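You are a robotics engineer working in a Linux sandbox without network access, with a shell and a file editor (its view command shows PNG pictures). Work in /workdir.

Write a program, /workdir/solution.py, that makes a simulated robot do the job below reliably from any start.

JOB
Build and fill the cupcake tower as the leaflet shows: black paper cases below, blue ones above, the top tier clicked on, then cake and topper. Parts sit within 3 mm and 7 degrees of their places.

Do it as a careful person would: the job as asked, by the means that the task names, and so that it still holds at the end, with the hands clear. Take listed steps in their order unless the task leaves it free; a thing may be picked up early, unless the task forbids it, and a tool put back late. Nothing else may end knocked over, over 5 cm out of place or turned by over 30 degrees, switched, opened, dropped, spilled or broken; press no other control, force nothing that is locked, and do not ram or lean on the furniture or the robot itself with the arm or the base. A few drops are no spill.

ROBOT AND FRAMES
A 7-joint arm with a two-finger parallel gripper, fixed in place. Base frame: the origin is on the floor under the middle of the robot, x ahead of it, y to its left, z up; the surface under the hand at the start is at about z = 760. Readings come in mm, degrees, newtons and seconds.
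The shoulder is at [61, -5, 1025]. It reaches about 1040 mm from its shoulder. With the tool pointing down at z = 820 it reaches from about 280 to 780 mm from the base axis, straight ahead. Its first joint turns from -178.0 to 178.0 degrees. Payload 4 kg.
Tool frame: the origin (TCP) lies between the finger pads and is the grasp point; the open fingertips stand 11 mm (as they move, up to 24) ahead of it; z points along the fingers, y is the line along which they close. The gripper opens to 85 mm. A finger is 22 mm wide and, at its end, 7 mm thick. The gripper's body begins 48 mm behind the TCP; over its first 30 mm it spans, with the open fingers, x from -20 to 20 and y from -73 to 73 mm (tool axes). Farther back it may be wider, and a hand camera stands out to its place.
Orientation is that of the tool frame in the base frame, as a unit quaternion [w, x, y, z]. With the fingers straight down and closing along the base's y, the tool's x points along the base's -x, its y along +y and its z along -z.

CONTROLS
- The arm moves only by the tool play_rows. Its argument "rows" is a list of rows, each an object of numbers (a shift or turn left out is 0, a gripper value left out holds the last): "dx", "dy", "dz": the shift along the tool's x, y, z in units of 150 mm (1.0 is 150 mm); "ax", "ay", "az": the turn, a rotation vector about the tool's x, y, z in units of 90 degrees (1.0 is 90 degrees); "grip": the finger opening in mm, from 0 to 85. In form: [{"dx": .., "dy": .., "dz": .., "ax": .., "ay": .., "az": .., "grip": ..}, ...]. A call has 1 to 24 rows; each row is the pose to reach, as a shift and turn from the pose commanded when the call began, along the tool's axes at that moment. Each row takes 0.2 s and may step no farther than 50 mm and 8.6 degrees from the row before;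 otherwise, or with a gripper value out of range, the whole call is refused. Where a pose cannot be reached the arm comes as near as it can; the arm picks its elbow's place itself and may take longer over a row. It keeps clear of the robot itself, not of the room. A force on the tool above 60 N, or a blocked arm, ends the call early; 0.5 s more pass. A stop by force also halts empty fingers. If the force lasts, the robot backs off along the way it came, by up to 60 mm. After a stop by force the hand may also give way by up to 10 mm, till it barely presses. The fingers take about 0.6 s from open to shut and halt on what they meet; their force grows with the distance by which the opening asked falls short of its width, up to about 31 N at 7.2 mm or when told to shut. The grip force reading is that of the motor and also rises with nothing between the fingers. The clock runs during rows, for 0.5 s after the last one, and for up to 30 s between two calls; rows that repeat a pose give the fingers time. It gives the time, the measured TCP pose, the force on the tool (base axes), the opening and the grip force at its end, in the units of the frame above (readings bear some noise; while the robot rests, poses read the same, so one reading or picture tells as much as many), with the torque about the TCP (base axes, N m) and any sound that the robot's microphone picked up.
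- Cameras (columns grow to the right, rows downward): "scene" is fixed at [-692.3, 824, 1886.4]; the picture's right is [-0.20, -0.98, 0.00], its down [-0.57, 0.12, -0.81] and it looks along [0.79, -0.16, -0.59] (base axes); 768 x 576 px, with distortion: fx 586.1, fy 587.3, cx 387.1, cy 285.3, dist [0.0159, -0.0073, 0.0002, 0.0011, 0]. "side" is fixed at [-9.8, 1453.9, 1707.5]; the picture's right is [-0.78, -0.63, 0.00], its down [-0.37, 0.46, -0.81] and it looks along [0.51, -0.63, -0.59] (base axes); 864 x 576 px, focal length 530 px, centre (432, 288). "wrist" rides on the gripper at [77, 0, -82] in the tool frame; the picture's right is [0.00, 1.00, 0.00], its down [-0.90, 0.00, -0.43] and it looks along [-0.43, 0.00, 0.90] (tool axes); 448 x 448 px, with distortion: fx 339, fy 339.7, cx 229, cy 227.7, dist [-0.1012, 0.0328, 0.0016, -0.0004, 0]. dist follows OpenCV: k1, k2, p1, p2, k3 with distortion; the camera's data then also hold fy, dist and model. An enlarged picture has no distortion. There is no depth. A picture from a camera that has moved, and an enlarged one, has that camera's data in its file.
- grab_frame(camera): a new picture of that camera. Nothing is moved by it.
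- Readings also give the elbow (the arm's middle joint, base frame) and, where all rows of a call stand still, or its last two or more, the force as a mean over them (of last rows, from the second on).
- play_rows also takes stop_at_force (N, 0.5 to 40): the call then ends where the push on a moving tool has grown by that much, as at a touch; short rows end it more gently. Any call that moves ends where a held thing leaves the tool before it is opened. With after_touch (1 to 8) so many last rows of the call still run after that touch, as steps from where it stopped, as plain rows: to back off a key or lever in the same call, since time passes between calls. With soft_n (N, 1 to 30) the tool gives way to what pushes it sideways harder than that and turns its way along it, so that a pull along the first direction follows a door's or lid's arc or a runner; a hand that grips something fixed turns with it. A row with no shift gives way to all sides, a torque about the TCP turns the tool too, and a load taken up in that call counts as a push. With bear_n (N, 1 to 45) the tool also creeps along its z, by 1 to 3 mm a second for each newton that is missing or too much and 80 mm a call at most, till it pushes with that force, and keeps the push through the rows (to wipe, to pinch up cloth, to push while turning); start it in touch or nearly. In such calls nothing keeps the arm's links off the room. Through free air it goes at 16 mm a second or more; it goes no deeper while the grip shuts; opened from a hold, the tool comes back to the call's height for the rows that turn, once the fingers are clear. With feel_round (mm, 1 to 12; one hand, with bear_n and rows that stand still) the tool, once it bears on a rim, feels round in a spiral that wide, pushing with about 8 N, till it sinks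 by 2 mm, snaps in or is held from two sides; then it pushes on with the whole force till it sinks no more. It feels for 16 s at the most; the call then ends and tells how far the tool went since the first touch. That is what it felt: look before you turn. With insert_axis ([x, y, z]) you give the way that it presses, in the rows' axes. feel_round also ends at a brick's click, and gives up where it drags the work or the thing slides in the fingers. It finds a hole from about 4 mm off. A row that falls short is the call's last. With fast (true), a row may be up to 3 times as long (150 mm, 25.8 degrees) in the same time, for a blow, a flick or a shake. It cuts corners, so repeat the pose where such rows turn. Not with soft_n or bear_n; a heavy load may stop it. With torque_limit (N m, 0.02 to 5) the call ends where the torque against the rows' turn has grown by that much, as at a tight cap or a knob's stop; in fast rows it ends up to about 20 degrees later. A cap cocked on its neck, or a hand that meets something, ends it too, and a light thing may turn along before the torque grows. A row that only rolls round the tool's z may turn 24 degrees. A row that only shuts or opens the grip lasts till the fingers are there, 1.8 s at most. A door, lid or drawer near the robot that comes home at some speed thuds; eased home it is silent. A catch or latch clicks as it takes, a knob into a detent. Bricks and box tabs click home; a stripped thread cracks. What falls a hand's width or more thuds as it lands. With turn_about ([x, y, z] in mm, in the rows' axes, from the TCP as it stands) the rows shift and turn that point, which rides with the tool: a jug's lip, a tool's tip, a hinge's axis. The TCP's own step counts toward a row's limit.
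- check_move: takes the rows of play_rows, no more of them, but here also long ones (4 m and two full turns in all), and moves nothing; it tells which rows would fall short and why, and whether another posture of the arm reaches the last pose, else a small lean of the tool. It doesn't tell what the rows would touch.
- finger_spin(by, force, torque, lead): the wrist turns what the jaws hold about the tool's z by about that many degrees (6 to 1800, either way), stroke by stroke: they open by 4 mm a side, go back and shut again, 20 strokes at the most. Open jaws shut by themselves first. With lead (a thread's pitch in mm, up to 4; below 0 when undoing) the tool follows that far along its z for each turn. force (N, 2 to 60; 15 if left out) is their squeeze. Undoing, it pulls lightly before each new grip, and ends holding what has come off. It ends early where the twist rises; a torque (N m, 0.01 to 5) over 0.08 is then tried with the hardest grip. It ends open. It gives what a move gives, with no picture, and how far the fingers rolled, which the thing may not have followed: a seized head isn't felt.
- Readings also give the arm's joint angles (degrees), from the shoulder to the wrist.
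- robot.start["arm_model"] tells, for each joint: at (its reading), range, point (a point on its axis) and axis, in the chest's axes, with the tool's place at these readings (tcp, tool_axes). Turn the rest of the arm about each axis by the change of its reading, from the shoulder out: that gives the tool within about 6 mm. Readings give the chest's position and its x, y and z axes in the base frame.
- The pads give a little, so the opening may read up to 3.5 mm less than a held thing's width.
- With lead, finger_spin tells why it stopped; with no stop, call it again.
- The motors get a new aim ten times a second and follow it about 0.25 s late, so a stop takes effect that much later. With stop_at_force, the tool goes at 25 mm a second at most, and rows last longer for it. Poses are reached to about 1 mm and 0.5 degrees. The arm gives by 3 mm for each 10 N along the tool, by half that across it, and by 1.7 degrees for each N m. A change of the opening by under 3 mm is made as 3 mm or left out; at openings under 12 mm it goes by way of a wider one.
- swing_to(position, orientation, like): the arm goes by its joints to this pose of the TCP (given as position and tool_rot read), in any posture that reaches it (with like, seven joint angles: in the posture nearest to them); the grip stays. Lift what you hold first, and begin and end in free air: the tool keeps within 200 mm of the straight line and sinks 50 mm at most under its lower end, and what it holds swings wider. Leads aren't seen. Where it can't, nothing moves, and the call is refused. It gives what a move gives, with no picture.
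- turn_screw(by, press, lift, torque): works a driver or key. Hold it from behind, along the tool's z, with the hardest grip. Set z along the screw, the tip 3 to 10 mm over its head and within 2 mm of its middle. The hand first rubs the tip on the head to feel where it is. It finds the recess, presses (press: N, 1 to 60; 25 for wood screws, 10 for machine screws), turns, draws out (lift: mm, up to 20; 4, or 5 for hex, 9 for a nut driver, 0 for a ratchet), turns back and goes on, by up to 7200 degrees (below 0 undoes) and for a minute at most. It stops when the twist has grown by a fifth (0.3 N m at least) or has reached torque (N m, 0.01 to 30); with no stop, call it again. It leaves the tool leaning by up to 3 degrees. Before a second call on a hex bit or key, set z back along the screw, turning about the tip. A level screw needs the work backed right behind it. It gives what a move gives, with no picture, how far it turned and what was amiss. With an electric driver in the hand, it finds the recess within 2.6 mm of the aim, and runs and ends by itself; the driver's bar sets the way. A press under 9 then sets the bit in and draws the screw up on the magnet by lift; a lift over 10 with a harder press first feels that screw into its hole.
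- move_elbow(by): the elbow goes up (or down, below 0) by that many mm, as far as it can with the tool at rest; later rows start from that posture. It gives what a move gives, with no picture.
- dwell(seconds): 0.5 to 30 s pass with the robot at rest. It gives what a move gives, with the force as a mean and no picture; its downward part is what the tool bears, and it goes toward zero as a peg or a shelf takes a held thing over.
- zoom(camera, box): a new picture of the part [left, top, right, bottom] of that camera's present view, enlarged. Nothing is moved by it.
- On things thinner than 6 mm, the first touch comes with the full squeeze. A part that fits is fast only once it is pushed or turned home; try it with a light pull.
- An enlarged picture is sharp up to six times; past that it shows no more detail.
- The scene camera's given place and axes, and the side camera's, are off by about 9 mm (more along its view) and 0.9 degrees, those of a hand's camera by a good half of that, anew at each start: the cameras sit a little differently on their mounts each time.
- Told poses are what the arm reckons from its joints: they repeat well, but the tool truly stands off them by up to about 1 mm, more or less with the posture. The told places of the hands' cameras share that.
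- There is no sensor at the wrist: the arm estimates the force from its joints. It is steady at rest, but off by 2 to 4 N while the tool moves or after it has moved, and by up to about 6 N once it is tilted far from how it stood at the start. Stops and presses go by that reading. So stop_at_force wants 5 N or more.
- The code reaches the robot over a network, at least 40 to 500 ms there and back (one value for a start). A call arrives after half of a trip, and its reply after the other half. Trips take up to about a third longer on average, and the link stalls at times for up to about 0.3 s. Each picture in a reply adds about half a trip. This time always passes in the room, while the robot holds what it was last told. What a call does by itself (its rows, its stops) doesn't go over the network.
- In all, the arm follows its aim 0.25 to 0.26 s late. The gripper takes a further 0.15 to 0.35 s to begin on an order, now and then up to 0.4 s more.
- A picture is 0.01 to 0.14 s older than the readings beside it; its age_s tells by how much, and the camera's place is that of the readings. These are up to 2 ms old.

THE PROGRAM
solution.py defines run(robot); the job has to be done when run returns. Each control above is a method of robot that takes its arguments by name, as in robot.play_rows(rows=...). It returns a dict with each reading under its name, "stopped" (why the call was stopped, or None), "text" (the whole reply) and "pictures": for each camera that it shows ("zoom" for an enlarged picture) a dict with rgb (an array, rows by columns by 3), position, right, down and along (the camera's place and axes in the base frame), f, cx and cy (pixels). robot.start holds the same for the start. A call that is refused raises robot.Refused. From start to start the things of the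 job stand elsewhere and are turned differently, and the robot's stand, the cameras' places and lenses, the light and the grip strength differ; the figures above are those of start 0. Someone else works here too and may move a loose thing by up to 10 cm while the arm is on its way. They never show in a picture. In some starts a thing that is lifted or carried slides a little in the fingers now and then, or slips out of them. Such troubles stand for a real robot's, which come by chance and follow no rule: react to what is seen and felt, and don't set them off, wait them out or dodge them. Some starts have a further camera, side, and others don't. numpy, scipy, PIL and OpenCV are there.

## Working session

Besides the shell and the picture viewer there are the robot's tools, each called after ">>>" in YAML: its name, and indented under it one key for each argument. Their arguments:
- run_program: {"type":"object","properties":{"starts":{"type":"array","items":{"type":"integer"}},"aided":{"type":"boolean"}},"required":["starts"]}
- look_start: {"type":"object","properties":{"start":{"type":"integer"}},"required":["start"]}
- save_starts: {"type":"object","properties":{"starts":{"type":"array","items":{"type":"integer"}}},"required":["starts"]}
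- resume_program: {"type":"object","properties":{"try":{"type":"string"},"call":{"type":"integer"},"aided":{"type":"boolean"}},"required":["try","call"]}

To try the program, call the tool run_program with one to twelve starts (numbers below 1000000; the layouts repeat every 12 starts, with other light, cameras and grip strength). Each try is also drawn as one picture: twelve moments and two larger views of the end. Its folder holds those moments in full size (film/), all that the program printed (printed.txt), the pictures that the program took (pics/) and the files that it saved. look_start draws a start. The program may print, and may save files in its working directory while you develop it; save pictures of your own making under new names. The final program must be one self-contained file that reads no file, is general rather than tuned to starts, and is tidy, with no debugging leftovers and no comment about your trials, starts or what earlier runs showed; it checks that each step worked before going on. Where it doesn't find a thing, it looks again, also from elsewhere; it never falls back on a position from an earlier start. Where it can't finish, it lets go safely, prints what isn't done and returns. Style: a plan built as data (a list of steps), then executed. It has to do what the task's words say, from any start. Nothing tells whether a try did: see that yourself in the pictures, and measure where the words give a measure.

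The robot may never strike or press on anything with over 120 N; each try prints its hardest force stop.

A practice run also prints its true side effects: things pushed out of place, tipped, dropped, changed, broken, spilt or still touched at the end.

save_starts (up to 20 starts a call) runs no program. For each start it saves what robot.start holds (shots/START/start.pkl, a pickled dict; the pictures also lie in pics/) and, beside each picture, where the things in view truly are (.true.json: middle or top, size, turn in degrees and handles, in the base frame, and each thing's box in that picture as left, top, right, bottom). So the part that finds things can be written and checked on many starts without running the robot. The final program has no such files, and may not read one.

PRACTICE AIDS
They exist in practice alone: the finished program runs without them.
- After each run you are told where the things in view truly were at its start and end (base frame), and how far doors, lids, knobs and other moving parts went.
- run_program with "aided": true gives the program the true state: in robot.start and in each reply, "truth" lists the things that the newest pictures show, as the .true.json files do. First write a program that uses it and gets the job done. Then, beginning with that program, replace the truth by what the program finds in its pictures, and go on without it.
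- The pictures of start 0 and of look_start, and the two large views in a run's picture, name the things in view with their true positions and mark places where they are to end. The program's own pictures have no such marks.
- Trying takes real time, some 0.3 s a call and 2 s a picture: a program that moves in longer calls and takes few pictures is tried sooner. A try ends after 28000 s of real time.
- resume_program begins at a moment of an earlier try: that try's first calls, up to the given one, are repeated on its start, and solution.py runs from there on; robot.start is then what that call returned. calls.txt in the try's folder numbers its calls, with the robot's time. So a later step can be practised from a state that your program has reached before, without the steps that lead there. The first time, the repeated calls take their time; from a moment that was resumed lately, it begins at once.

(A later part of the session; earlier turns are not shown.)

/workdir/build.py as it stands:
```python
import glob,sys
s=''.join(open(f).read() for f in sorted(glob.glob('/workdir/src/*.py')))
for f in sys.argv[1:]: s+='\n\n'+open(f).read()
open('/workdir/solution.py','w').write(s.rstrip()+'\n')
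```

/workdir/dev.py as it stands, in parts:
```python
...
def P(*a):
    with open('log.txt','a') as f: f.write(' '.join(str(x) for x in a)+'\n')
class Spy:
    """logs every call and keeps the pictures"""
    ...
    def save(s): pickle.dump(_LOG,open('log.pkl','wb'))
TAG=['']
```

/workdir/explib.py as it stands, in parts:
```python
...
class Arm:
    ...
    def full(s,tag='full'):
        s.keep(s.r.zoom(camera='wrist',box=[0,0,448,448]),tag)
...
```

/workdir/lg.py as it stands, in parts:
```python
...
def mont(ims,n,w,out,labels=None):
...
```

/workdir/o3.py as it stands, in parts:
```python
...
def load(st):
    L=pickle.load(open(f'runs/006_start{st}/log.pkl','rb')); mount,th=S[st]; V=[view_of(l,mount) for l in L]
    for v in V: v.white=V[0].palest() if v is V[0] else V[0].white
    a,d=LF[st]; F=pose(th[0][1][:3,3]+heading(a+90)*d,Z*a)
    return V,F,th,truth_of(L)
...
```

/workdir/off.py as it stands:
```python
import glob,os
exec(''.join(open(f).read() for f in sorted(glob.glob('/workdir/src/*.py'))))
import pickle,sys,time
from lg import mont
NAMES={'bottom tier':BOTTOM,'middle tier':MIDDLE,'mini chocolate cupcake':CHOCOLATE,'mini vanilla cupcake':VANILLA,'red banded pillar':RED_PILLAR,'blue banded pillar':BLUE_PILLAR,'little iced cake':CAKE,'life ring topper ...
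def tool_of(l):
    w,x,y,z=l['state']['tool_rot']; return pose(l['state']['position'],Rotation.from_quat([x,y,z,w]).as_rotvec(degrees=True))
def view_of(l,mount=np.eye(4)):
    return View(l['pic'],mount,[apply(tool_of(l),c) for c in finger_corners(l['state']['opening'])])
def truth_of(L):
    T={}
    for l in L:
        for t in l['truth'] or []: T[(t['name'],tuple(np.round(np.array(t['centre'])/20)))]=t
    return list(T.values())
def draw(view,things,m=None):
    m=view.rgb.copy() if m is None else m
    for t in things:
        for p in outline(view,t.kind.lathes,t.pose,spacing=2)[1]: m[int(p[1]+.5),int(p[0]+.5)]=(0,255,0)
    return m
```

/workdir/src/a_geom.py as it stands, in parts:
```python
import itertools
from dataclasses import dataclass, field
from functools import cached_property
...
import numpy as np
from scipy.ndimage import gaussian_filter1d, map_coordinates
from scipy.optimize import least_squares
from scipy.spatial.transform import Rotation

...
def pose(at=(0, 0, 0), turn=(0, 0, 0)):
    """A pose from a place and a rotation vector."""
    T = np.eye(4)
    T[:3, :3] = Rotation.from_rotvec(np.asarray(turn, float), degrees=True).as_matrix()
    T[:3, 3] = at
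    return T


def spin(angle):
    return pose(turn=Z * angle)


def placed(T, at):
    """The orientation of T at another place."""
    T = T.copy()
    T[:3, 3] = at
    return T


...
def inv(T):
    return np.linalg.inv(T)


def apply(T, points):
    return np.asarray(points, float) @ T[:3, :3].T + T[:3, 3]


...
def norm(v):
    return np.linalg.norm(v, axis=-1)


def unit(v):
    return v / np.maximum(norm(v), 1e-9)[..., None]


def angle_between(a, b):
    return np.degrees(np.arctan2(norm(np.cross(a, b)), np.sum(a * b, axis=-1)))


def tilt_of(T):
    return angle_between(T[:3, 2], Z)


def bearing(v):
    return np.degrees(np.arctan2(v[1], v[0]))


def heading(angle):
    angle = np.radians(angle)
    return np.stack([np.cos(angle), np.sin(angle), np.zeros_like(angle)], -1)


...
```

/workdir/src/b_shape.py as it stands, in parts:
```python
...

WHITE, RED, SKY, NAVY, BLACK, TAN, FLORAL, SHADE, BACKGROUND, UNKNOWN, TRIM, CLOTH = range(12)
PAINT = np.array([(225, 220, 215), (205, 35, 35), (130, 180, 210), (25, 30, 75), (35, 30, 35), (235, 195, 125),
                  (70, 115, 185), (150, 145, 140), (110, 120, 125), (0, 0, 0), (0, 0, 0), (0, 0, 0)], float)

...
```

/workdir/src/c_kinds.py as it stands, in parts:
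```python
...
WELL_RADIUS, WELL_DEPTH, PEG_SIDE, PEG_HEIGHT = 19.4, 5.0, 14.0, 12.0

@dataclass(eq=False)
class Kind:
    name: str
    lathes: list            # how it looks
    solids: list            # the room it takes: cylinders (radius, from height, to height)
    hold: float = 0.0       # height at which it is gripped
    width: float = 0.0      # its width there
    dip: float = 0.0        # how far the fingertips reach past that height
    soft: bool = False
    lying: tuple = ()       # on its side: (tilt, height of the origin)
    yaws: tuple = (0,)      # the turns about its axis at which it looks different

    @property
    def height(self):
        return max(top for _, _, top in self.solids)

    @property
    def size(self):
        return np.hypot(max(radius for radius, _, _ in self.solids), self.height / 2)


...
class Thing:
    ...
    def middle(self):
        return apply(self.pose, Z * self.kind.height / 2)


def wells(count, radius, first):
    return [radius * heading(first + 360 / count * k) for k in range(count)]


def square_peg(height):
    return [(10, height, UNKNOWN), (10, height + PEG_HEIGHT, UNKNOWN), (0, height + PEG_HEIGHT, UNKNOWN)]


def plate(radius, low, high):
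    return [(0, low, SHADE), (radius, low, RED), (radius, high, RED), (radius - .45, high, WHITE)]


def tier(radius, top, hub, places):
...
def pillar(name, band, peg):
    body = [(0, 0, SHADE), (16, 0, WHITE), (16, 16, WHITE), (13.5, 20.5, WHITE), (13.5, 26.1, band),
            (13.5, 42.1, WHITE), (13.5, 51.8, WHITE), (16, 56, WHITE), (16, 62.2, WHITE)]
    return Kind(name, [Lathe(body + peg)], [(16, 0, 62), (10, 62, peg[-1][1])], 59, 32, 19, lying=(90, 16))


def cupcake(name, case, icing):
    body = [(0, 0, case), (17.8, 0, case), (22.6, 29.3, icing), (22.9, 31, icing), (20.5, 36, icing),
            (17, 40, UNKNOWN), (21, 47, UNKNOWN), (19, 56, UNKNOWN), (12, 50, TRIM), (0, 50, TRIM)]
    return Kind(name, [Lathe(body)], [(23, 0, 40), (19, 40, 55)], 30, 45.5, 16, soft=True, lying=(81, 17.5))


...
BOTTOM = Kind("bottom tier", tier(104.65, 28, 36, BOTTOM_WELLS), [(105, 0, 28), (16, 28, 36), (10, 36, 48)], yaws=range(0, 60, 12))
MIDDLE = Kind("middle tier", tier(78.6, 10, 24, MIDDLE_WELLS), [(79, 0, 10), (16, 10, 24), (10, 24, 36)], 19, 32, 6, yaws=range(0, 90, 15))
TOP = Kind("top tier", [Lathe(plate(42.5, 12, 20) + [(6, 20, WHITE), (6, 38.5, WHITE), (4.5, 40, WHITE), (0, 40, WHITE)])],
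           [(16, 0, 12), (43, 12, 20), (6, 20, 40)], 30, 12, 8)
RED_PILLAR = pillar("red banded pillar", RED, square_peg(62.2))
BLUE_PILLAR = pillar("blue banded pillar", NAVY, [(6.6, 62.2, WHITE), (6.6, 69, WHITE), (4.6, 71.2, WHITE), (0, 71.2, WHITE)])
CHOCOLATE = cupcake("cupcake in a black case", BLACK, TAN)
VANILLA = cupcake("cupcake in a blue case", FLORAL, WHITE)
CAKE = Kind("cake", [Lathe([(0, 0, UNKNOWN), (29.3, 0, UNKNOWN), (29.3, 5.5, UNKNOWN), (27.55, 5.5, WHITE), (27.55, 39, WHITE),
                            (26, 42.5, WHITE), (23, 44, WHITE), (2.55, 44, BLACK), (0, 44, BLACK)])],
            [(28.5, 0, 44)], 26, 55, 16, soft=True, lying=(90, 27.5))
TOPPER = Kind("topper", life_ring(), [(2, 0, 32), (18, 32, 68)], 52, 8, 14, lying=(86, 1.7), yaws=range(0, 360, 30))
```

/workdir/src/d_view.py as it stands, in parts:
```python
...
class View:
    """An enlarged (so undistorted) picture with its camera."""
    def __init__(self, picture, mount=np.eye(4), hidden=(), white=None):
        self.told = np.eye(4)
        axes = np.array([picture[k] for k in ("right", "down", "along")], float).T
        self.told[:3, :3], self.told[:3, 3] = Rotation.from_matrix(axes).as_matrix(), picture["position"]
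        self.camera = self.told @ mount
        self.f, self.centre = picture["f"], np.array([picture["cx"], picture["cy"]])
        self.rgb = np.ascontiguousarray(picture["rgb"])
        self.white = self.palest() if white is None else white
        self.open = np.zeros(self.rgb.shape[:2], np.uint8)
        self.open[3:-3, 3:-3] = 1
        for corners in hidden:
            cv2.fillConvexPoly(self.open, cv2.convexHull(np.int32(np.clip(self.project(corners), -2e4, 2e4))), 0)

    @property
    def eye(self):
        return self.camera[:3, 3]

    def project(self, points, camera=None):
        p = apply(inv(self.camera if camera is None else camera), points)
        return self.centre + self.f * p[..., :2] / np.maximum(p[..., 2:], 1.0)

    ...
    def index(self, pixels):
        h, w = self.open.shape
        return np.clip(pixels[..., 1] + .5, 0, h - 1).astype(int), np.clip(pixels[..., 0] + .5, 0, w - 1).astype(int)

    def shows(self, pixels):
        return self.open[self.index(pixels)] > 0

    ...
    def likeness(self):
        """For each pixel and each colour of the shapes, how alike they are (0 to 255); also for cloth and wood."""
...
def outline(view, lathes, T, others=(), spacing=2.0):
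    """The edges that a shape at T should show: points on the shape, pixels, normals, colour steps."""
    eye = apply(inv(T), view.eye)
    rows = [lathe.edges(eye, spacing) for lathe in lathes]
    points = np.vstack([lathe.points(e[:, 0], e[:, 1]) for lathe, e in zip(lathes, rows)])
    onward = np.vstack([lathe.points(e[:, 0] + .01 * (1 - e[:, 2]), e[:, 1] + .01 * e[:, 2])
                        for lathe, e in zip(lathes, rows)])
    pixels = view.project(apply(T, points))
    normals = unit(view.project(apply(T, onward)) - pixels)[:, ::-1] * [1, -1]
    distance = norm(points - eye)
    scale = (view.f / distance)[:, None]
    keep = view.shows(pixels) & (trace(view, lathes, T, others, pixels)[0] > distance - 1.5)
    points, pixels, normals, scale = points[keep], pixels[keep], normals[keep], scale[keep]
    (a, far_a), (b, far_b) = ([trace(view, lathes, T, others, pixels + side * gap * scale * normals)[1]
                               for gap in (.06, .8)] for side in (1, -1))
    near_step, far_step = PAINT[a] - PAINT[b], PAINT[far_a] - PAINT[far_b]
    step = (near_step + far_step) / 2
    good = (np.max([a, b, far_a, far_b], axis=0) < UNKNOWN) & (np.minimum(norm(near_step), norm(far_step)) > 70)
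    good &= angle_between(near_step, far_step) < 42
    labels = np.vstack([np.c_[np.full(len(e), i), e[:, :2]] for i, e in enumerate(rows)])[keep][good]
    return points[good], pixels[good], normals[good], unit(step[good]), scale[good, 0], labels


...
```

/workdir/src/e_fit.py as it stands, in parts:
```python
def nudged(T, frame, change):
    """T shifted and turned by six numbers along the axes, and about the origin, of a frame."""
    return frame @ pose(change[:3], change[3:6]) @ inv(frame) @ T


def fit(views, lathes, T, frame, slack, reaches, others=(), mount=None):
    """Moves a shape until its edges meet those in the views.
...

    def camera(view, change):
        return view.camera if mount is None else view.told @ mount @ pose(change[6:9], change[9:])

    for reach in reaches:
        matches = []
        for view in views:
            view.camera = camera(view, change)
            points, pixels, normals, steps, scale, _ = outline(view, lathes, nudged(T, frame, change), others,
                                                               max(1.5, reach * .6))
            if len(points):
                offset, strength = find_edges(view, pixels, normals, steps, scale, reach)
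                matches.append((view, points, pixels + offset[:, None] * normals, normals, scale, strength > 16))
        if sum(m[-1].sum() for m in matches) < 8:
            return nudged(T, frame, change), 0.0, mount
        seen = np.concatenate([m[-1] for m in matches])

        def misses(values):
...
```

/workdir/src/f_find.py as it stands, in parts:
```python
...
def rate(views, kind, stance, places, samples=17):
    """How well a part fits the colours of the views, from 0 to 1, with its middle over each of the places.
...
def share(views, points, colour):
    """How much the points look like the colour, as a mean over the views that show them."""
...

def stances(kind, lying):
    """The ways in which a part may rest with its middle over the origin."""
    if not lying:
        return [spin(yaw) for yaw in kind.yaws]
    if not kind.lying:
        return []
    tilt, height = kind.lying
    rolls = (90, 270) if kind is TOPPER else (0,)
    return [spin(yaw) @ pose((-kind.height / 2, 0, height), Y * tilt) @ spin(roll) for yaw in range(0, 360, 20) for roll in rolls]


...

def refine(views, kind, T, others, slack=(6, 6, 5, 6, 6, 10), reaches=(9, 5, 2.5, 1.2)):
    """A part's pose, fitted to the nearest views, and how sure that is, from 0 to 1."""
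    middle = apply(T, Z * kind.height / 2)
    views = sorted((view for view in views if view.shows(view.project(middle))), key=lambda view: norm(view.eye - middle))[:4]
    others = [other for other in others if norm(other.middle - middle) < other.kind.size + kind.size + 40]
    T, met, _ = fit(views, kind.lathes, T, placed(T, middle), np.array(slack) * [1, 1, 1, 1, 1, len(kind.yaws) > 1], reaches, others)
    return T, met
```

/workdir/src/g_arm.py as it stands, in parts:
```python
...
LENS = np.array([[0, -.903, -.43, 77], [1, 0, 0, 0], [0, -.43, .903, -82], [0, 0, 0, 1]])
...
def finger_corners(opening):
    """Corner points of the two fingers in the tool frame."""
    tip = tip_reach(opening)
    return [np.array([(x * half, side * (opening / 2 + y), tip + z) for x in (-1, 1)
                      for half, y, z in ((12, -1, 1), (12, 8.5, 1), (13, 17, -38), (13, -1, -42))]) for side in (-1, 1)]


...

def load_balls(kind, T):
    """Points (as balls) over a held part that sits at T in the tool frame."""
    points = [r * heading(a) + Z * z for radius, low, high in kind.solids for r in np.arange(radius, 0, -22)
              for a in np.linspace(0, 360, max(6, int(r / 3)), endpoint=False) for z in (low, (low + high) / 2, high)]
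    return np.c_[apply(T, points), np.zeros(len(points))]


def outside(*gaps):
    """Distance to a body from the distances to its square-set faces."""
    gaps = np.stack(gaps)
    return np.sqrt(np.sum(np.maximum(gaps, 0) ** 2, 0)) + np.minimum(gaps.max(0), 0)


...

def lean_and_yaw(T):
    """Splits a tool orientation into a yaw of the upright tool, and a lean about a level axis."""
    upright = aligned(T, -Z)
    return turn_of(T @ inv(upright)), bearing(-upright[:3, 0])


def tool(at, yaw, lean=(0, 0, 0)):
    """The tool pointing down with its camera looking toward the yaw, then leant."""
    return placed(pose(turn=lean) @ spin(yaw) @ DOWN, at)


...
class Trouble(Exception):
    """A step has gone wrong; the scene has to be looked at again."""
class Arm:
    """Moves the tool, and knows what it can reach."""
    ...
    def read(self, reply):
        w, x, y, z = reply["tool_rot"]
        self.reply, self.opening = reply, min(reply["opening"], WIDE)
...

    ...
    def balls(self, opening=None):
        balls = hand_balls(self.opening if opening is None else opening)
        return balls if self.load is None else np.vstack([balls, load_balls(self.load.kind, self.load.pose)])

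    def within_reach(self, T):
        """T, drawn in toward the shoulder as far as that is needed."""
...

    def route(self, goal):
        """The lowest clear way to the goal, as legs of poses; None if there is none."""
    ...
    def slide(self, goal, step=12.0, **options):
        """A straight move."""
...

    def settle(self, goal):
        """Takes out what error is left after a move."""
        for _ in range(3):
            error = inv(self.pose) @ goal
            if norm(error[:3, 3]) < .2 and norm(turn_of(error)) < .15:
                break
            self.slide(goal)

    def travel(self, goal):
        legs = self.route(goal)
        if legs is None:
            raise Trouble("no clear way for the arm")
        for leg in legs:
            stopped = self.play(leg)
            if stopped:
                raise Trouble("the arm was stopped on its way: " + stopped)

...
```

```bash
cd /workdir && python3 - <<'EOF'
s=open('src/b_shape.py').read()
s=s.replace("(70, 115, 185), (150, 145, 140), (110, 120, 125), (0, 0, 0), (0, 0, 0), (0, 0, 0)]","(95, 125, 180), (150, 145, 140), (110, 120, 125), (15, 60, 145), (0, 0, 0), (0, 0, 0)]")
s=s.replace("BACKGROUND, UNKNOWN, TRIM, CLOTH = range(12)","BACKGROUND, CLOTH, UNKNOWN, TRIM = range(12)")
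open('src/b_shape.py','w').write(s)
s=open('src/d_view.py').read()
s=s.replace("""    near_step, far_step =""","""    for side, colours in ((1, (a, far_a)), (-1, (b, far_b))):
        cloth = view.likeness[(*view.index(pixels + side * (spacing + 1) * scale * normals), CLOTH)] > 128
        for colour in colours:
            colour[cloth & (colour == BACKGROUND)] = CLOTH
    near_step, far_step =""")
s=s.replace("""    labels = np.vstack([np.c_[np.full(len(e), i), e[:, :2]] for i, e in enumerate(rows)])[keep][good]
""","").replace("scale[good, 0], labels","scale[good, 0]")
s=s.replace("""        for corners in hidden:
            cv2.fillConvexPoly(self.open, cv2.convexHull(np.int32(np.clip(self.project(corners), -2e4, 2e4))), 0)
""","""        for corners in hidden:
            self.hide(corners)

    def hide(self, corners):
        \"\"\"Leaves out what lies behind the convex body with these corners.\"\"\"
        cv2.fillConvexPoly(self.open, cv2.convexHull(np.int32(np.clip(self.project(corners), -2e4, 2e4))), 0)
""")
open('src/d_view.py','w').write(s)
s=open('src/e_fit.py').read()
s=s.replace("steps, scale, _ = outline(view, lathes, nudged(T, frame, change), others,\n                                                               max(1.5, reach * .6))","steps, scale = outline(view, lathes, nudged(T, frame, change), others,\n                                                            max(1.5, reach * .6))")
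open('src/e_fit.py','w').write(s)
s=open('src/c_kinds.py').read()
s=s.replace("    lying: tuple = ()       # on its side: (tilt, height of the origin)\n","    rests: tuple = ()       # how else than upright it may rest: (tilt, height of the origin, turn about its axis)\n")
s=s.replace("lying=(90, 16))","rests=[(90, 16, 0)])").replace("lying=(81, 17.5))","rests=[(81, 17.5, 0)])").replace("lying=(90, 27.5))","rests=[(15, 3, 0), (90, 27.5, 0)])").replace("lying=(86, 1.7)","rests=[(86, 1.7, 90), (86, 1.7, 270)]")
s=s.replace("30, 12, 8)","30, 12, 8, rests=[(27, 4, 0)])")
s=s.replace('''        return apply(self.pose, Z * self.kind.height / 2)
''','''        return apply(self.pose, Z * self.kind.height / 2)

    def distance(self, points):
        """How far the points are outside it."""
        p = apply(inv(self.pose), points)
        r = np.hypot(p[..., 0], p[..., 1])
        return np.min([outside(r - radius, np.abs(p[..., 2] - (low + high) / 2) - (high - low) / 2)
                       for radius, low, high in self.kind.solids], axis=0)

    def hull(self, margin=0.0):
        """Points all over it."""
        return apply(self.pose, [r * heading(a) + Z * z for radius, low, high in self.kind.solids
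                                 for r in np.arange(radius + margin, 0, -22) for z in (low, (low + high) / 2, high + margin)
                                 for a in np.linspace(0, 360, max(6, int(r / 2.5)), endpoint=False)])
''')
open('src/c_kinds.py','w').write(s)
s=open('src/g_arm.py').read()
i=s.index("def load_balls"); j=s.index("@dataclass\nclass Room")
out=s[s.index("def outside"):j]
s=s[:i]+s[j:]
s=s.replace("np.vstack([balls, load_balls(self.load.kind, self.load.pose)])","np.vstack([balls, np.pad(self.load.hull(), ((0, 0), (0, 1)))])")
i=s.index("@dataclass\nclass Room"); j=s.index("def lean_and_yaw")
s=s[:i]+'''BOARD = 9.0                                         # thickness of the boards
LEAFLET_WIDTH, LEAFLET_HEIGHT, LEAFLET_LEAN = 420.0, 297.0, 28.0
BACKDROP = [(300, -40, 100), (0, 120, 260), (0, 300, 700)]      # decorations: from this far aside and back, this high
GRID = 5.0
STRIP = np.stack(np.meshgrid(np.arange(-680, 680, GRID), np.arange(-380, 0, GRID), 0, indexing="ij"), -1)[:, :, 0]


@dataclass
class Room:
    """What is known to stand about. The table's frame lies at the leaflet's foot: x to the right, y away."""
    level: float = 760.0
    table: np.ndarray = None
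    cloth: np.ndarray = None        # over the strip before the leaflet: how far the bare cloth reaches all round
    things: list = field(default_factory=list)

    def clearance(self, poses, balls, ignore=()):
        """The least distance between the balls and anything else, for each pose of the tool."""
        poses = np.asarray(poses)
        p = np.einsum("nij,bj->nbi", poses[:, :3, :3], balls[:, :3]) + poses[:, None, :3, 3]
        gap = p[..., 2] - self.level
        if self.table is not None:
            x, y, z = np.moveaxis(apply(inv(self.table), p), -1, 0)
            lean = np.radians(LEAFLET_LEAN)
            gap = np.minimum(gap, outside(z * np.sin(lean) - y * np.cos(lean), np.abs(x) - LEAFLET_WIDTH / 2,
                                          z - LEAFLET_HEIGHT * np.cos(lean)))
            for aside, back, height in BACKDROP:
                gap = np.minimum(gap, outside(aside - np.abs(x), back - y, z - height))
            if self.cloth is not None:
                cells = (np.stack([x, y]) - STRIP[0, 0, :2, None, None]) / GRID
                gap = np.minimum(gap, outside(map_coordinates(self.cloth, cells, order=1), z - BOARD))
        for thing in self.things:
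            if thing not in ignore:
                gap = np.minimum(gap, thing.distance(p))
        return (gap - balls[:, 3]).min(axis=1)


'''+s[j:]
i=s.index("    def settle"); j=s.index("    def travel")
s=s[:i]+'''    def settle(self, goal, tolerance=.7):
        """Goes to a near pose, and again while the arm misses it."""
        for _ in range(4):
            if norm(self.pose[:2, 3] - goal[:2, 3]) < tolerance and abs(self.pose[2, 3] - goal[2, 3]) < 1.3:
                break
            self.slide(goal)

'''+s[j:]
open('src/g_arm.py','w').write(s)
a=open('src/a_geom.py').read()
a=a.replace("from scipy.ndimage import gaussian_filter1d, map_coordinates\nfrom scipy.optimize import least_squares\n","from scipy.ndimage import distance_transform_edt, gaussian_filter1d, map_coordinates\n").replace("import itertools\n","from collections import Counter\n")
open('src/a_geom.py','w').write(a+out)
s=open('src/f_find.py').read()
i=s.index("def stances"); j=s.index("def refine")
s=s[:i]+'''def stances(kind, upright):
    """The ways in which a part may rest with its middle over the origin."""
    if upright:
        return [spin(yaw) for yaw in kind.yaws]
    ways = [spin(yaw) @ pose(Z * height, Y * tilt) @ spin(roll)
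            for tilt, height, roll in kind.rests for yaw in range(0, 360, 20 if tilt > 45 else 45)]
    return [pose(apply(way, Z * kind.height / 2) * [-1, -1, 0]) @ way for way in ways]


def guesses(views, kind, places, upright, most):
    """The likeliest poses of a part over the places."""
    ways = stances(kind, upright)
    if ways:
        places = places[share(views, places + apply(ways[0], Z * kind.height * (.7 if upright else .5)), UNKNOWN) > .6]
    if not ways or not len(places):
        return []
    scores = np.array([rate(views, kind, way, places) for way in ways])
    best, found = scores.max(axis=0), []
    while len(found) < most and best.max() > .42:
        i = best.argmax()
        found.append(pose(places[i]) @ ways[scores[:, i].argmax()])
        best[norm(places - places[i]) < .8 * kind.size] = 0
    return found


'''+s[j:]
s+='''def overlap(a, b):
    return min(a.distance(b.hull()).min(), b.distance(a.hull()).min()) < -6 or norm(a.middle - b.middle) < 20


def find(views, kinds, places, known):
    """Looks for parts of these kinds: first for those that clearly stand upright, then for the others."""
    found, maybe = [], []
    for upright, needed in ((True, .62), (False, .35)):
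        missing = Counter(kinds) - Counter(thing.kind for thing in found)
        for thing in known + found:
            places = places[thing.distance(places + Z * 15) > 5]
        for kind, count in missing.items():
            for T in guesses(views, kind, places, upright, count + 5):
                T, met = refine(views, kind, T, known + found)
                alike = rate(views, kind, T, np.zeros((1, 3)))[0]
                maybe.append((met * alike ** 2, met * (alike > .55), Thing(kind, T)))
        for _, met, thing in sorted(maybe, key=lambda entry: -entry[0]):
            if met > needed and missing[thing.kind] and not any(overlap(thing, other) for other in known + found):
                found.append(thing)
                missing[thing.kind] -= 1
    return found


def peg_scores(views, T, yaws):
    """How strongly the edges of a square peg that stands at T show, for each turn of it."""
    half, top = PEG_SIDE / 2, PEG_HEIGHT
    s = np.linspace(-.8, .8, 9)[:, None]
    # each edge: its middle, half its length, and the normals of the two faces that meet there
    edges = [((half - 1.5, 0, top), Y * (half - 1.5), Z, X + Z), ((half, 0, top - 1.5), Y * half, X + Z, X),
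             ((half, 0, 0), Y * half, X, X), ((half, half, top / 2 - .8), Z * (top / 2 - .8), X, Y)]
    scores = np.zeros(len(yaws))
    for view in views:
        scale = view.f / norm(view.eye - T[:3, 3])
        grey = np.log(cv2.GaussianBlur(view.rgb.mean(axis=2), (0, 0), max(.15 * scale, .7)) + 20)
        for i, yaw in enumerate(yaws):
            for side in range(4):
                S = T @ spin(yaw + 90 * side)
                eye = apply(inv(S), view.eye)
                for middle, run, *faces in edges:
                    line = view.project(apply(S, middle + s * run))
                    if max(unit(eye - middle) @ face for face in faces) > .05 and view.shows(line).all():
                        normal = unit(line[-1] - line[0])[::-1] * [1, -1]
                        band = line[:, None] + np.linspace(-.75, .75, 7)[:, None] * scale * normal
                        profile = map_coordinates(grey, [band[..., 1], band[..., 0]], order=1)
                        step = np.abs(np.median(profile[:, 2:] - profile[:, :-2], axis=0)).max()
                        scores[i] += np.sqrt(step) * norm(line[-1] - line[0]) / scale
    return scores


def leaflet_foot(views, centre):
    """The table's frame, from the straight edge between cloth and paper behind the bottom tier; and how clear that is."""
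    def step(along, normal, at):
        points = at + along
        return share(views, points - 4 * normal, CLOTH) * share(views, points + 4 * normal, WHITE)

    angles, distances = bearing(centre) + np.arange(-80, 80), np.arange(110, 300, 2.0)
    normals = heading(angles)[:, None, None]
    scores = step(np.cross(normals, Z) * np.arange(-130, 131, 10)[:, None], normals,
                  centre + normals * distances[:, None, None]).mean(axis=2)
    i, j = np.unravel_index(gaussian_filter1d(scores, 1).argmax(), scores.shape)
    table = pose(centre + heading(angles[i]) * distances[j], Z * (angles[i] - 90))
    aside = np.arange(-360, 361, 4.0)
    paper = step(aside[:, None] * table[:3, 0], table[:3, 1], table[:3, 3]) - .3
    middle = aside[np.convolve(paper, np.ones(int(LEAFLET_WIDTH / 4)), "same").argmax()]
    return table @ pose(X * middle), scores[i, j]


'''
open('src/f_find.py','w').write(s)
EOF
cat > o4.py <<'EOF'
from o3 import *
ALL=[MIDDLE,TOP,CAKE,RED_PILLAR,BLUE_PILLAR,TOPPER]+[CHOCOLATE]*6+[VANILLA]*4
for st in map(int,sys.argv[1:]):
    V,F,th,TT=load(st); t0=time.time()
    F2,sc=leaflet_foot(V[:6],th[0][1][:3,3]); t1=time.time()
    ps=peg_scores(V[:6],th[0][1]@pose(Z*36),[0,60,120])
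    found=find(V[6:],ALL,apply(F2,STRIP.reshape(-1,3)+Z*4.5),[Thing(BOTTOM,th[0][1])]); o=[]
    for f in found:
        m=f.middle; k=f.kind; t=min(TT,key=lambda t:norm(m[:2]-t['centre'][:2])); d=norm(m[:2]-t['centre'][:2])
        if k is TOP: o.append('top z%.1f t%d'%(f.pose[2,3],tilt_of(f.pose)))
        elif NAMES[t['name']] is not k or d>3 or abs(tilt_of(f.pose)-t['tilt'])>5 or t['tilt']>5: o.append('%s=%s d%d t%d/%d'%(k.name[-10:],t['name'][:8],d,tilt_of(f.pose),t['tilt']))
    print(st,(inv(F)@F2)[:2,3].round(),'%.2f %.1fs'%(sc,t1-t0),ps.round(),len(found),'%.0fs'%(time.time()-t1),o,[k.name for k in Counter(ALL)-Counter(f.kind for f in found)],flush=True)
EOF
export OMP_NUM_THREADS=1 OPENBLAS_NUM_THREADS=1; (python3 o4.py 12 13 14 15 16 17 > v/1.txt &  python3 o4.py 18 19 20 21 22 23 > v/2.txt; wait); cat v/1.txt v/2.txt
```

```text
12 [ 4. -0.] 1.00 1.0s [102.  74.  77.] 16 42s ['top z769.5 t1'] []
13 [12. -0.] 0.94 1.0s [114.  81.  79.] 16 41s [' blue case=mini van d1 t5/0', 'top z768.8 t0', 'cake=little i d3 t3/0', 'topper=life rin d4 t12/3'] []
14 [12. -0.] 1.00 1.1s [111.  77.  83.] 16 44s ['top z768.6 t0', ' blue case=mini van d0 t6/0', ' blue case=mini van d4 t76/81', 'topper=life rin d3 t8/3'] []
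15 [-4.  0.] 1.00 1.1s [114.  77.  79.] 15 59s ['top z768.8 t0', ' blue case=mini van d0 t6/0', 'cake=little i d2 t8/13', 'black case=mini cho d2 t74/81', 'topper=life rin d6 t11/3'] ['blue banded pillar']
16 [ 4. -0.] 1.00 0.9s [97. 67. 66.] 16 57s ['top z770.3 t1', ' blue case=mini van d0 t5/0', ' blue case=mini van d1 t7/0', ' blue case=mini van d2 t77/81', 'topper=life rin d4 t1/3'] []
17 [20. -0.] 0.99 1.0s [132.  84.  89.] 16 44s [' blue case=mini van d0 t5/0', ' blue case=mini van d0 t5/0', 'top z768.8 t26'] []
18 [11. -2.] 0.98 1.0s [101.  76.  79.] 13 69s ['black case=mini cho d3 t4/0', 'top z770.1 t1', ' blue case=mini van d2 t5/0', ' blue case=mini van d0 t7/0', 'black case=mini van d1 t2/0'] ['blue banded pillar', 'topper', 'cupcake in a blue case']
19 [32. -0.] 1.00 0.9s [108.  78.  76.] 16 48s [' blue case=mini van d0 t5/0', ' blue case=mini van d1 t6/0', 'top z769.9 t24', 'topper=life rin d4 t10/3', 'ded pillar=life rin d345 t92/3'] []
20 [44. -0.] 1.00 0.9s [113.  82.  82.] 16 53s [' blue case=mini van d1 t6/0', 'top z768.6 t0', 'ded pillar=blue ban d0 t89/90', 'topper=life rin d7 t8/3'] []
21 [-4.  0.] 0.95 1.0s [128.  88.  83.] 16 47s ['top z769.9 t0', ' blue case=mini van d1 t5/0', ' blue case=mini van d4 t76/81', 'topper=life rin d5 t5/3'] []
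22 [4. 0.] 0.97 1.0s [129.  84.  81.] 16 31s ['top z769.1 t0', ' blue case=mini van d0 t8/0', 'topper=life rin d1 t13/3', ' blue case=mini van d4 t78/81'] []
23 [28. -2.] 0.99 0.8s [106.  77.  76.] 15 55s ['top z770.6 t1', 'ded pillar=red band d0 t89/90', 'topper=life rin d4 t2/3'] ['blue banded pillar']
```

```bash
cd /workdir && cat > o5.py <<'EOF'
from o3 import *
ims=[]
for st,name in ((15,'blue banded pillar'),(18,'blue banded pillar'),(19,'blue banded pillar'),(23,'blue banded pillar'),(18,'life ring topper'),(18,'mini vanilla cupcake')):
    V,F,th,TT=load(st); k=NAMES[name]
    for t in TT:
        if t['name']!=name: continue
        T=pose([*t['centre'][:2],t['foot_top_z'][0]],Z*t['yaw']); m=apply(T,Z*k.height/2)
        r=[rate(V[6:],k,T@spin(a),np.zeros((1,3)))[0] for a in (0,180)]; r2=rate(V[6:],k,T,np.array([[0,0,-4.5]]))[0]; S2,met=refine(V[6:],k,T,[])
        print(st,name,np.round(r,2),'%.2f met %.2f'%(r2,met),share(V[6:],apply(T,Z*k.height*.7)[None],UNKNOWN).round(2), 'as choc %.2f'%rate(V[6:],CHOCOLATE,T,np.zeros((1,3)))[0])
        if name[:4]=='mini' and r[0]>.68: continue
        vs=sorted((v for v in V[6:] if v.shows(v.project(m))),key=lambda v:norm(v.eye-m))[:4]
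        for v in vs+vs[:4-len(vs)]:
            p=v.project(m); ims.append(cv2.getRectSubPix(v.rgb,(90,90),tuple(p)))
mont(ims,8,200,'v/a.png')
EOF
python3 o5.py
```

```text
15 blue banded pillar [0.55 0.55] 0.55 met 0.79 [1.] as choc 0.14
18 blue banded pillar [0.49 0.49] 0.39 met 0.73 [1.] as choc 0.14
19 blue banded pillar [0.64 0.64] 0.58 met 0.66 [1.] as choc 0.14
23 blue banded pillar [0.65 0.65] 0.59 met 0.90 [1.] as choc 0.13
18 life ring topper [0.44 0.59] 0.33 met 0.53 [1.] as choc 0.20
18 mini vanilla cupcake [0.68 0.68] 0.68 met 0.72 [1.] as choc 0.65
18 mini vanilla cupcake [0.73 0.73] 0.69 met 0.76 [1.] as choc 0.57
18 mini vanilla cupcake [0.66 0.66] 0.64 met 0.74 [1.] as choc 0.67
18 mini vanilla cupcake [0.7 0.7] 0.69 met 0.81 [1.] as choc 0.63
```

View /workdir/v/a.png

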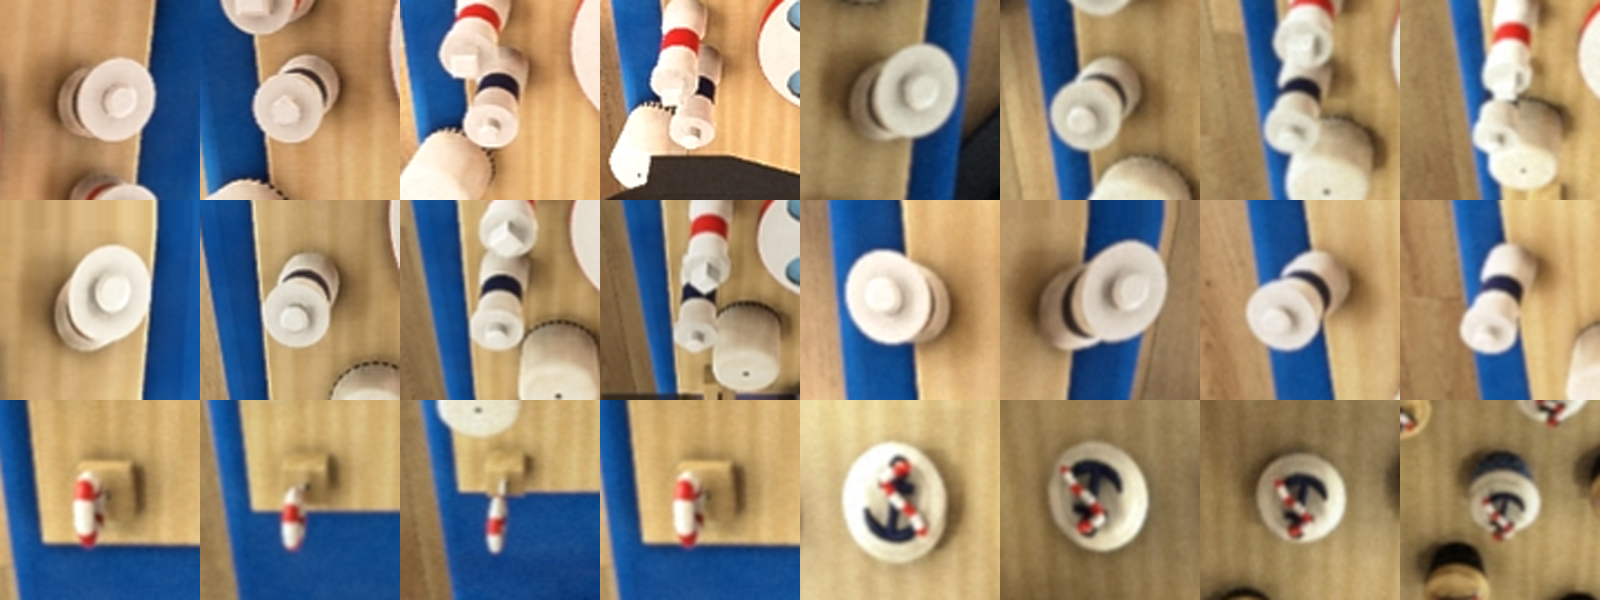

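```bash
cd /workdir && cat > src/h_eyes.py <<'EOF'
# ---------------------------------------------------------------- looking

def around(centre, radius, step=GRID):
    """Places on a level grid within the radius."""
    steps = np.arange(-radius, radius + 1, step)
    offsets = np.stack(np.meshgrid(steps, steps, 0), -1).reshape(-1, 3)
    return centre + offsets[norm(offsets) <= radius]


class Eyes:
    """Takes pictures, and keeps the room's things where the pictures show them."""

    def __init__(self, robot, arm, room):
        self.robot, self.arm, self.room = robot, arm, room
        self.mount, self.white = np.eye(4), None
        self.wrist = robot.start["pictures"]["wrist"]

    def picture(self, camera, box):
        return self.robot.zoom(camera=camera, box=[int(edge) for edge in box])["pictures"]["zoom"]

    def view(self, thing=None, margin=12.0):
        """What the hand's camera sees, enlarged round the thing."""
        size = np.array(self.wrist["rgb"].shape[1::-1])
        box = (0, 0, *size)
        if thing is not None:
            p = apply(inv(self.arm.pose @ LENS @ self.mount), thing.middle)
            half = int(np.clip(self.wrist["f"] * (thing.kind.size + margin) / p[2], 40, size.min() / 2))
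            centre = np.clip([self.wrist["cx"], self.wrist["cy"]] + self.wrist["f"] * p[:2] / p[2], half, size - half)
            box = (*(centre - half), *(centre + half))
        fingers = [apply(self.arm.pose, corners) for corners in finger_corners(self.arm.opening)]
        return View(self.picture("wrist", box), self.mount, fingers, self.white)

    def aim(self, target, turn, slant, distance):
        """Brings the camera to look at the target, so far off the vertical, and turned from looking away from the robot."""
        yaw = bearing(target - self.arm.shoulder) + turn
        upright = tool((0, 0, 0), yaw, heading(yaw - 90) * (slant - angle_between(LENS[:3, 2], Z)))
        camera = upright @ LENS
        for farther in (0, 60, 120):
            goal = self.arm.within_reach(placed(upright, target - (distance + farther) * camera[:3, 2] - camera[:3, 3]))
            if self.room.clearance([goal], self.arm.balls())[0] > 20 and self.arm.route(goal) is not None:
                self.arm.travel(goal)
                return True
        return False

    def views_from(self, stations, thing=None):
        return [self.view(thing) for station in stations if self.aim(*station)]

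    def places_to_try(self):
        """Where the fixed cameras show something like the bottom tier; then all round."""
        level = Z * self.room.level
        places = around(level + self.arm.shoulder * [1, 1, 0], 900, 10)
        places = places[(norm(places - level) > 250) & (places[:, 0] > -200)]
        for camera, picture in self.robot.start["pictures"].items():
            if camera != "wrist":
                views = [View(self.picture(camera, (0, 0, *picture["rgb"].shape[1::-1])))]
                yield from (T[:3, 3] for T in guesses(views, BOTTOM, places, True, 2))
        yield from (level + 600 * heading(angle) for angle in (45, 15, -15, -45, 75, -75))

    def find_table(self):
        """Finds the bottom tier and the leaflet; the tier also tells how the camera sits on the hand."""
        for place in self.places_to_try():
            for _ in range(2):
                first = self.views_from([(place + Z * 28, -70, 25, 420)])
                for T in guesses(first, BOTTOM, around(place, 220, 8), True, 1):
                    self.white, place = first[0].white, T[:3, 3]
                    if refine(first, BOTTOM, T, [], (15, 15, 15, 1, 1, 8), (14, 8, 4, 2))[1] > .4:
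                        tier = self.calibrate(T)
                        if tier is not None:
                            return tier
        raise Trouble("the bottom tier is not to be seen")

    def calibrate(self, T):
        target = T[:3, 3] + Z * 28
        views = self.views_from([(target, -90, 40, 340), (target, -140, 5, 330), (target, 180, 0, 330),
                                 (target, 140, 15, 330), (target, 90, 35, 340)])
        T, met, mount = fit(views, BOTTOM.lathes, T, T, [15, 15, 10, 0, 0, 8], (18, 10, 5, 2.5, 1.2), mount=self.mount)
        table, clear = leaflet_foot(views, T[:3, 3])
        if len(views) < 3 or met < .6 or clear < .4:
            return None
        self.mount, self.room.level, self.room.table = mount, T[2, 3], table
        turns = (0, 60, -60)
        return Thing(BOTTOM, T @ spin(turns[peg_scores(views, T @ pose(Z * 36), turns).argmax()]), seated=True)

    def survey(self, kinds):
        """Looks over the table for loose parts of these kinds, from more sides while some are missing."""
        room, views = self.room, []
        targets = [apply(room.table, [x, -170, 20]) for x in (-440, -160, 160, 440)]
        for turn, slant in ((50, 33), (105, 20)):
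            views += self.views_from([(target, turn, slant, 400) for target in targets] +
                                     [(target, -turn, slant, 400) for target in targets[::-1]])
            room.things = [thing for thing in room.things if thing.seated]
            found = find(views, kinds, apply(room.table, STRIP.reshape(-1, 3) + Z * BOARD / 2), room.things)
            room.things += found
            if len(found) == len(kinds):
                break
        self.map_cloth(views)

    def map_cloth(self, views):
        points = apply(self.room.table, STRIP + Z * BOARD / 2)
        for view in views:
            for thing in self.room.things:
                view.hide(thing.hull(3))
        unseen = ~np.any([view.shows(view.project(points)) for view in views], axis=0)
        nearest = tuple(distance_transform_edt(unseen, return_distances=False, return_indices=True))
        self.room.cloth = GRID * (distance_transform_edt(np.pad(share(views, points, CLOTH)[nearest] > .5, 1))[1:-1, 1:-1] - .5)


EOF
cat > exp3.py <<'EOF'
def sh(T): return f'{T[:3,3].round(1)} yaw {bearing(T[:3,0]):.1f} tilt {tilt_of(T):.1f}'
def run(robot):
    robot=Spy(robot); room=Room(); arm=Arm(robot,room); eyes=Eyes(robot,arm,room)
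    try:
        TAG[0]='cal'; tier=eyes.find_table(); room.things=[tier]; P('tier',sh(tier.pose),'table',sh(room.table))
        TAG[0]='survey'; eyes.survey([MIDDLE,TOP,CAKE,RED_PILLAR,BLUE_PILLAR,TOPPER]+[CHOCOLATE]*6+[VANILLA]*4)
        print(len(room.things),'things')
        pickle.dump(dict(mount=eyes.mount,white=eyes.white,table=room.table,cloth=room.cloth,things=[(t.kind.name,t.pose) for t in room.things]),open('state.pkl','wb'))
        for t in room.things:
            P(t.kind.name,sh(t.pose))
            if t.kind in (TOP,TOPPER) or tilt_of(t.pose)>10:
                TAG[0]=t.kind.name; eyes.views_from([(t.middle,-60,50,240),(t.middle,60,50,240)] + [(t.middle,60,25,200)]*(tilt_of(t.pose)>10),t)
    except Trouble as e: P('TROUBLE',e); print('TROUBLE',e)
    finally: robot.save()
EOF
python3 build.py dev.py exp3.py
```

```text
(no output)
```

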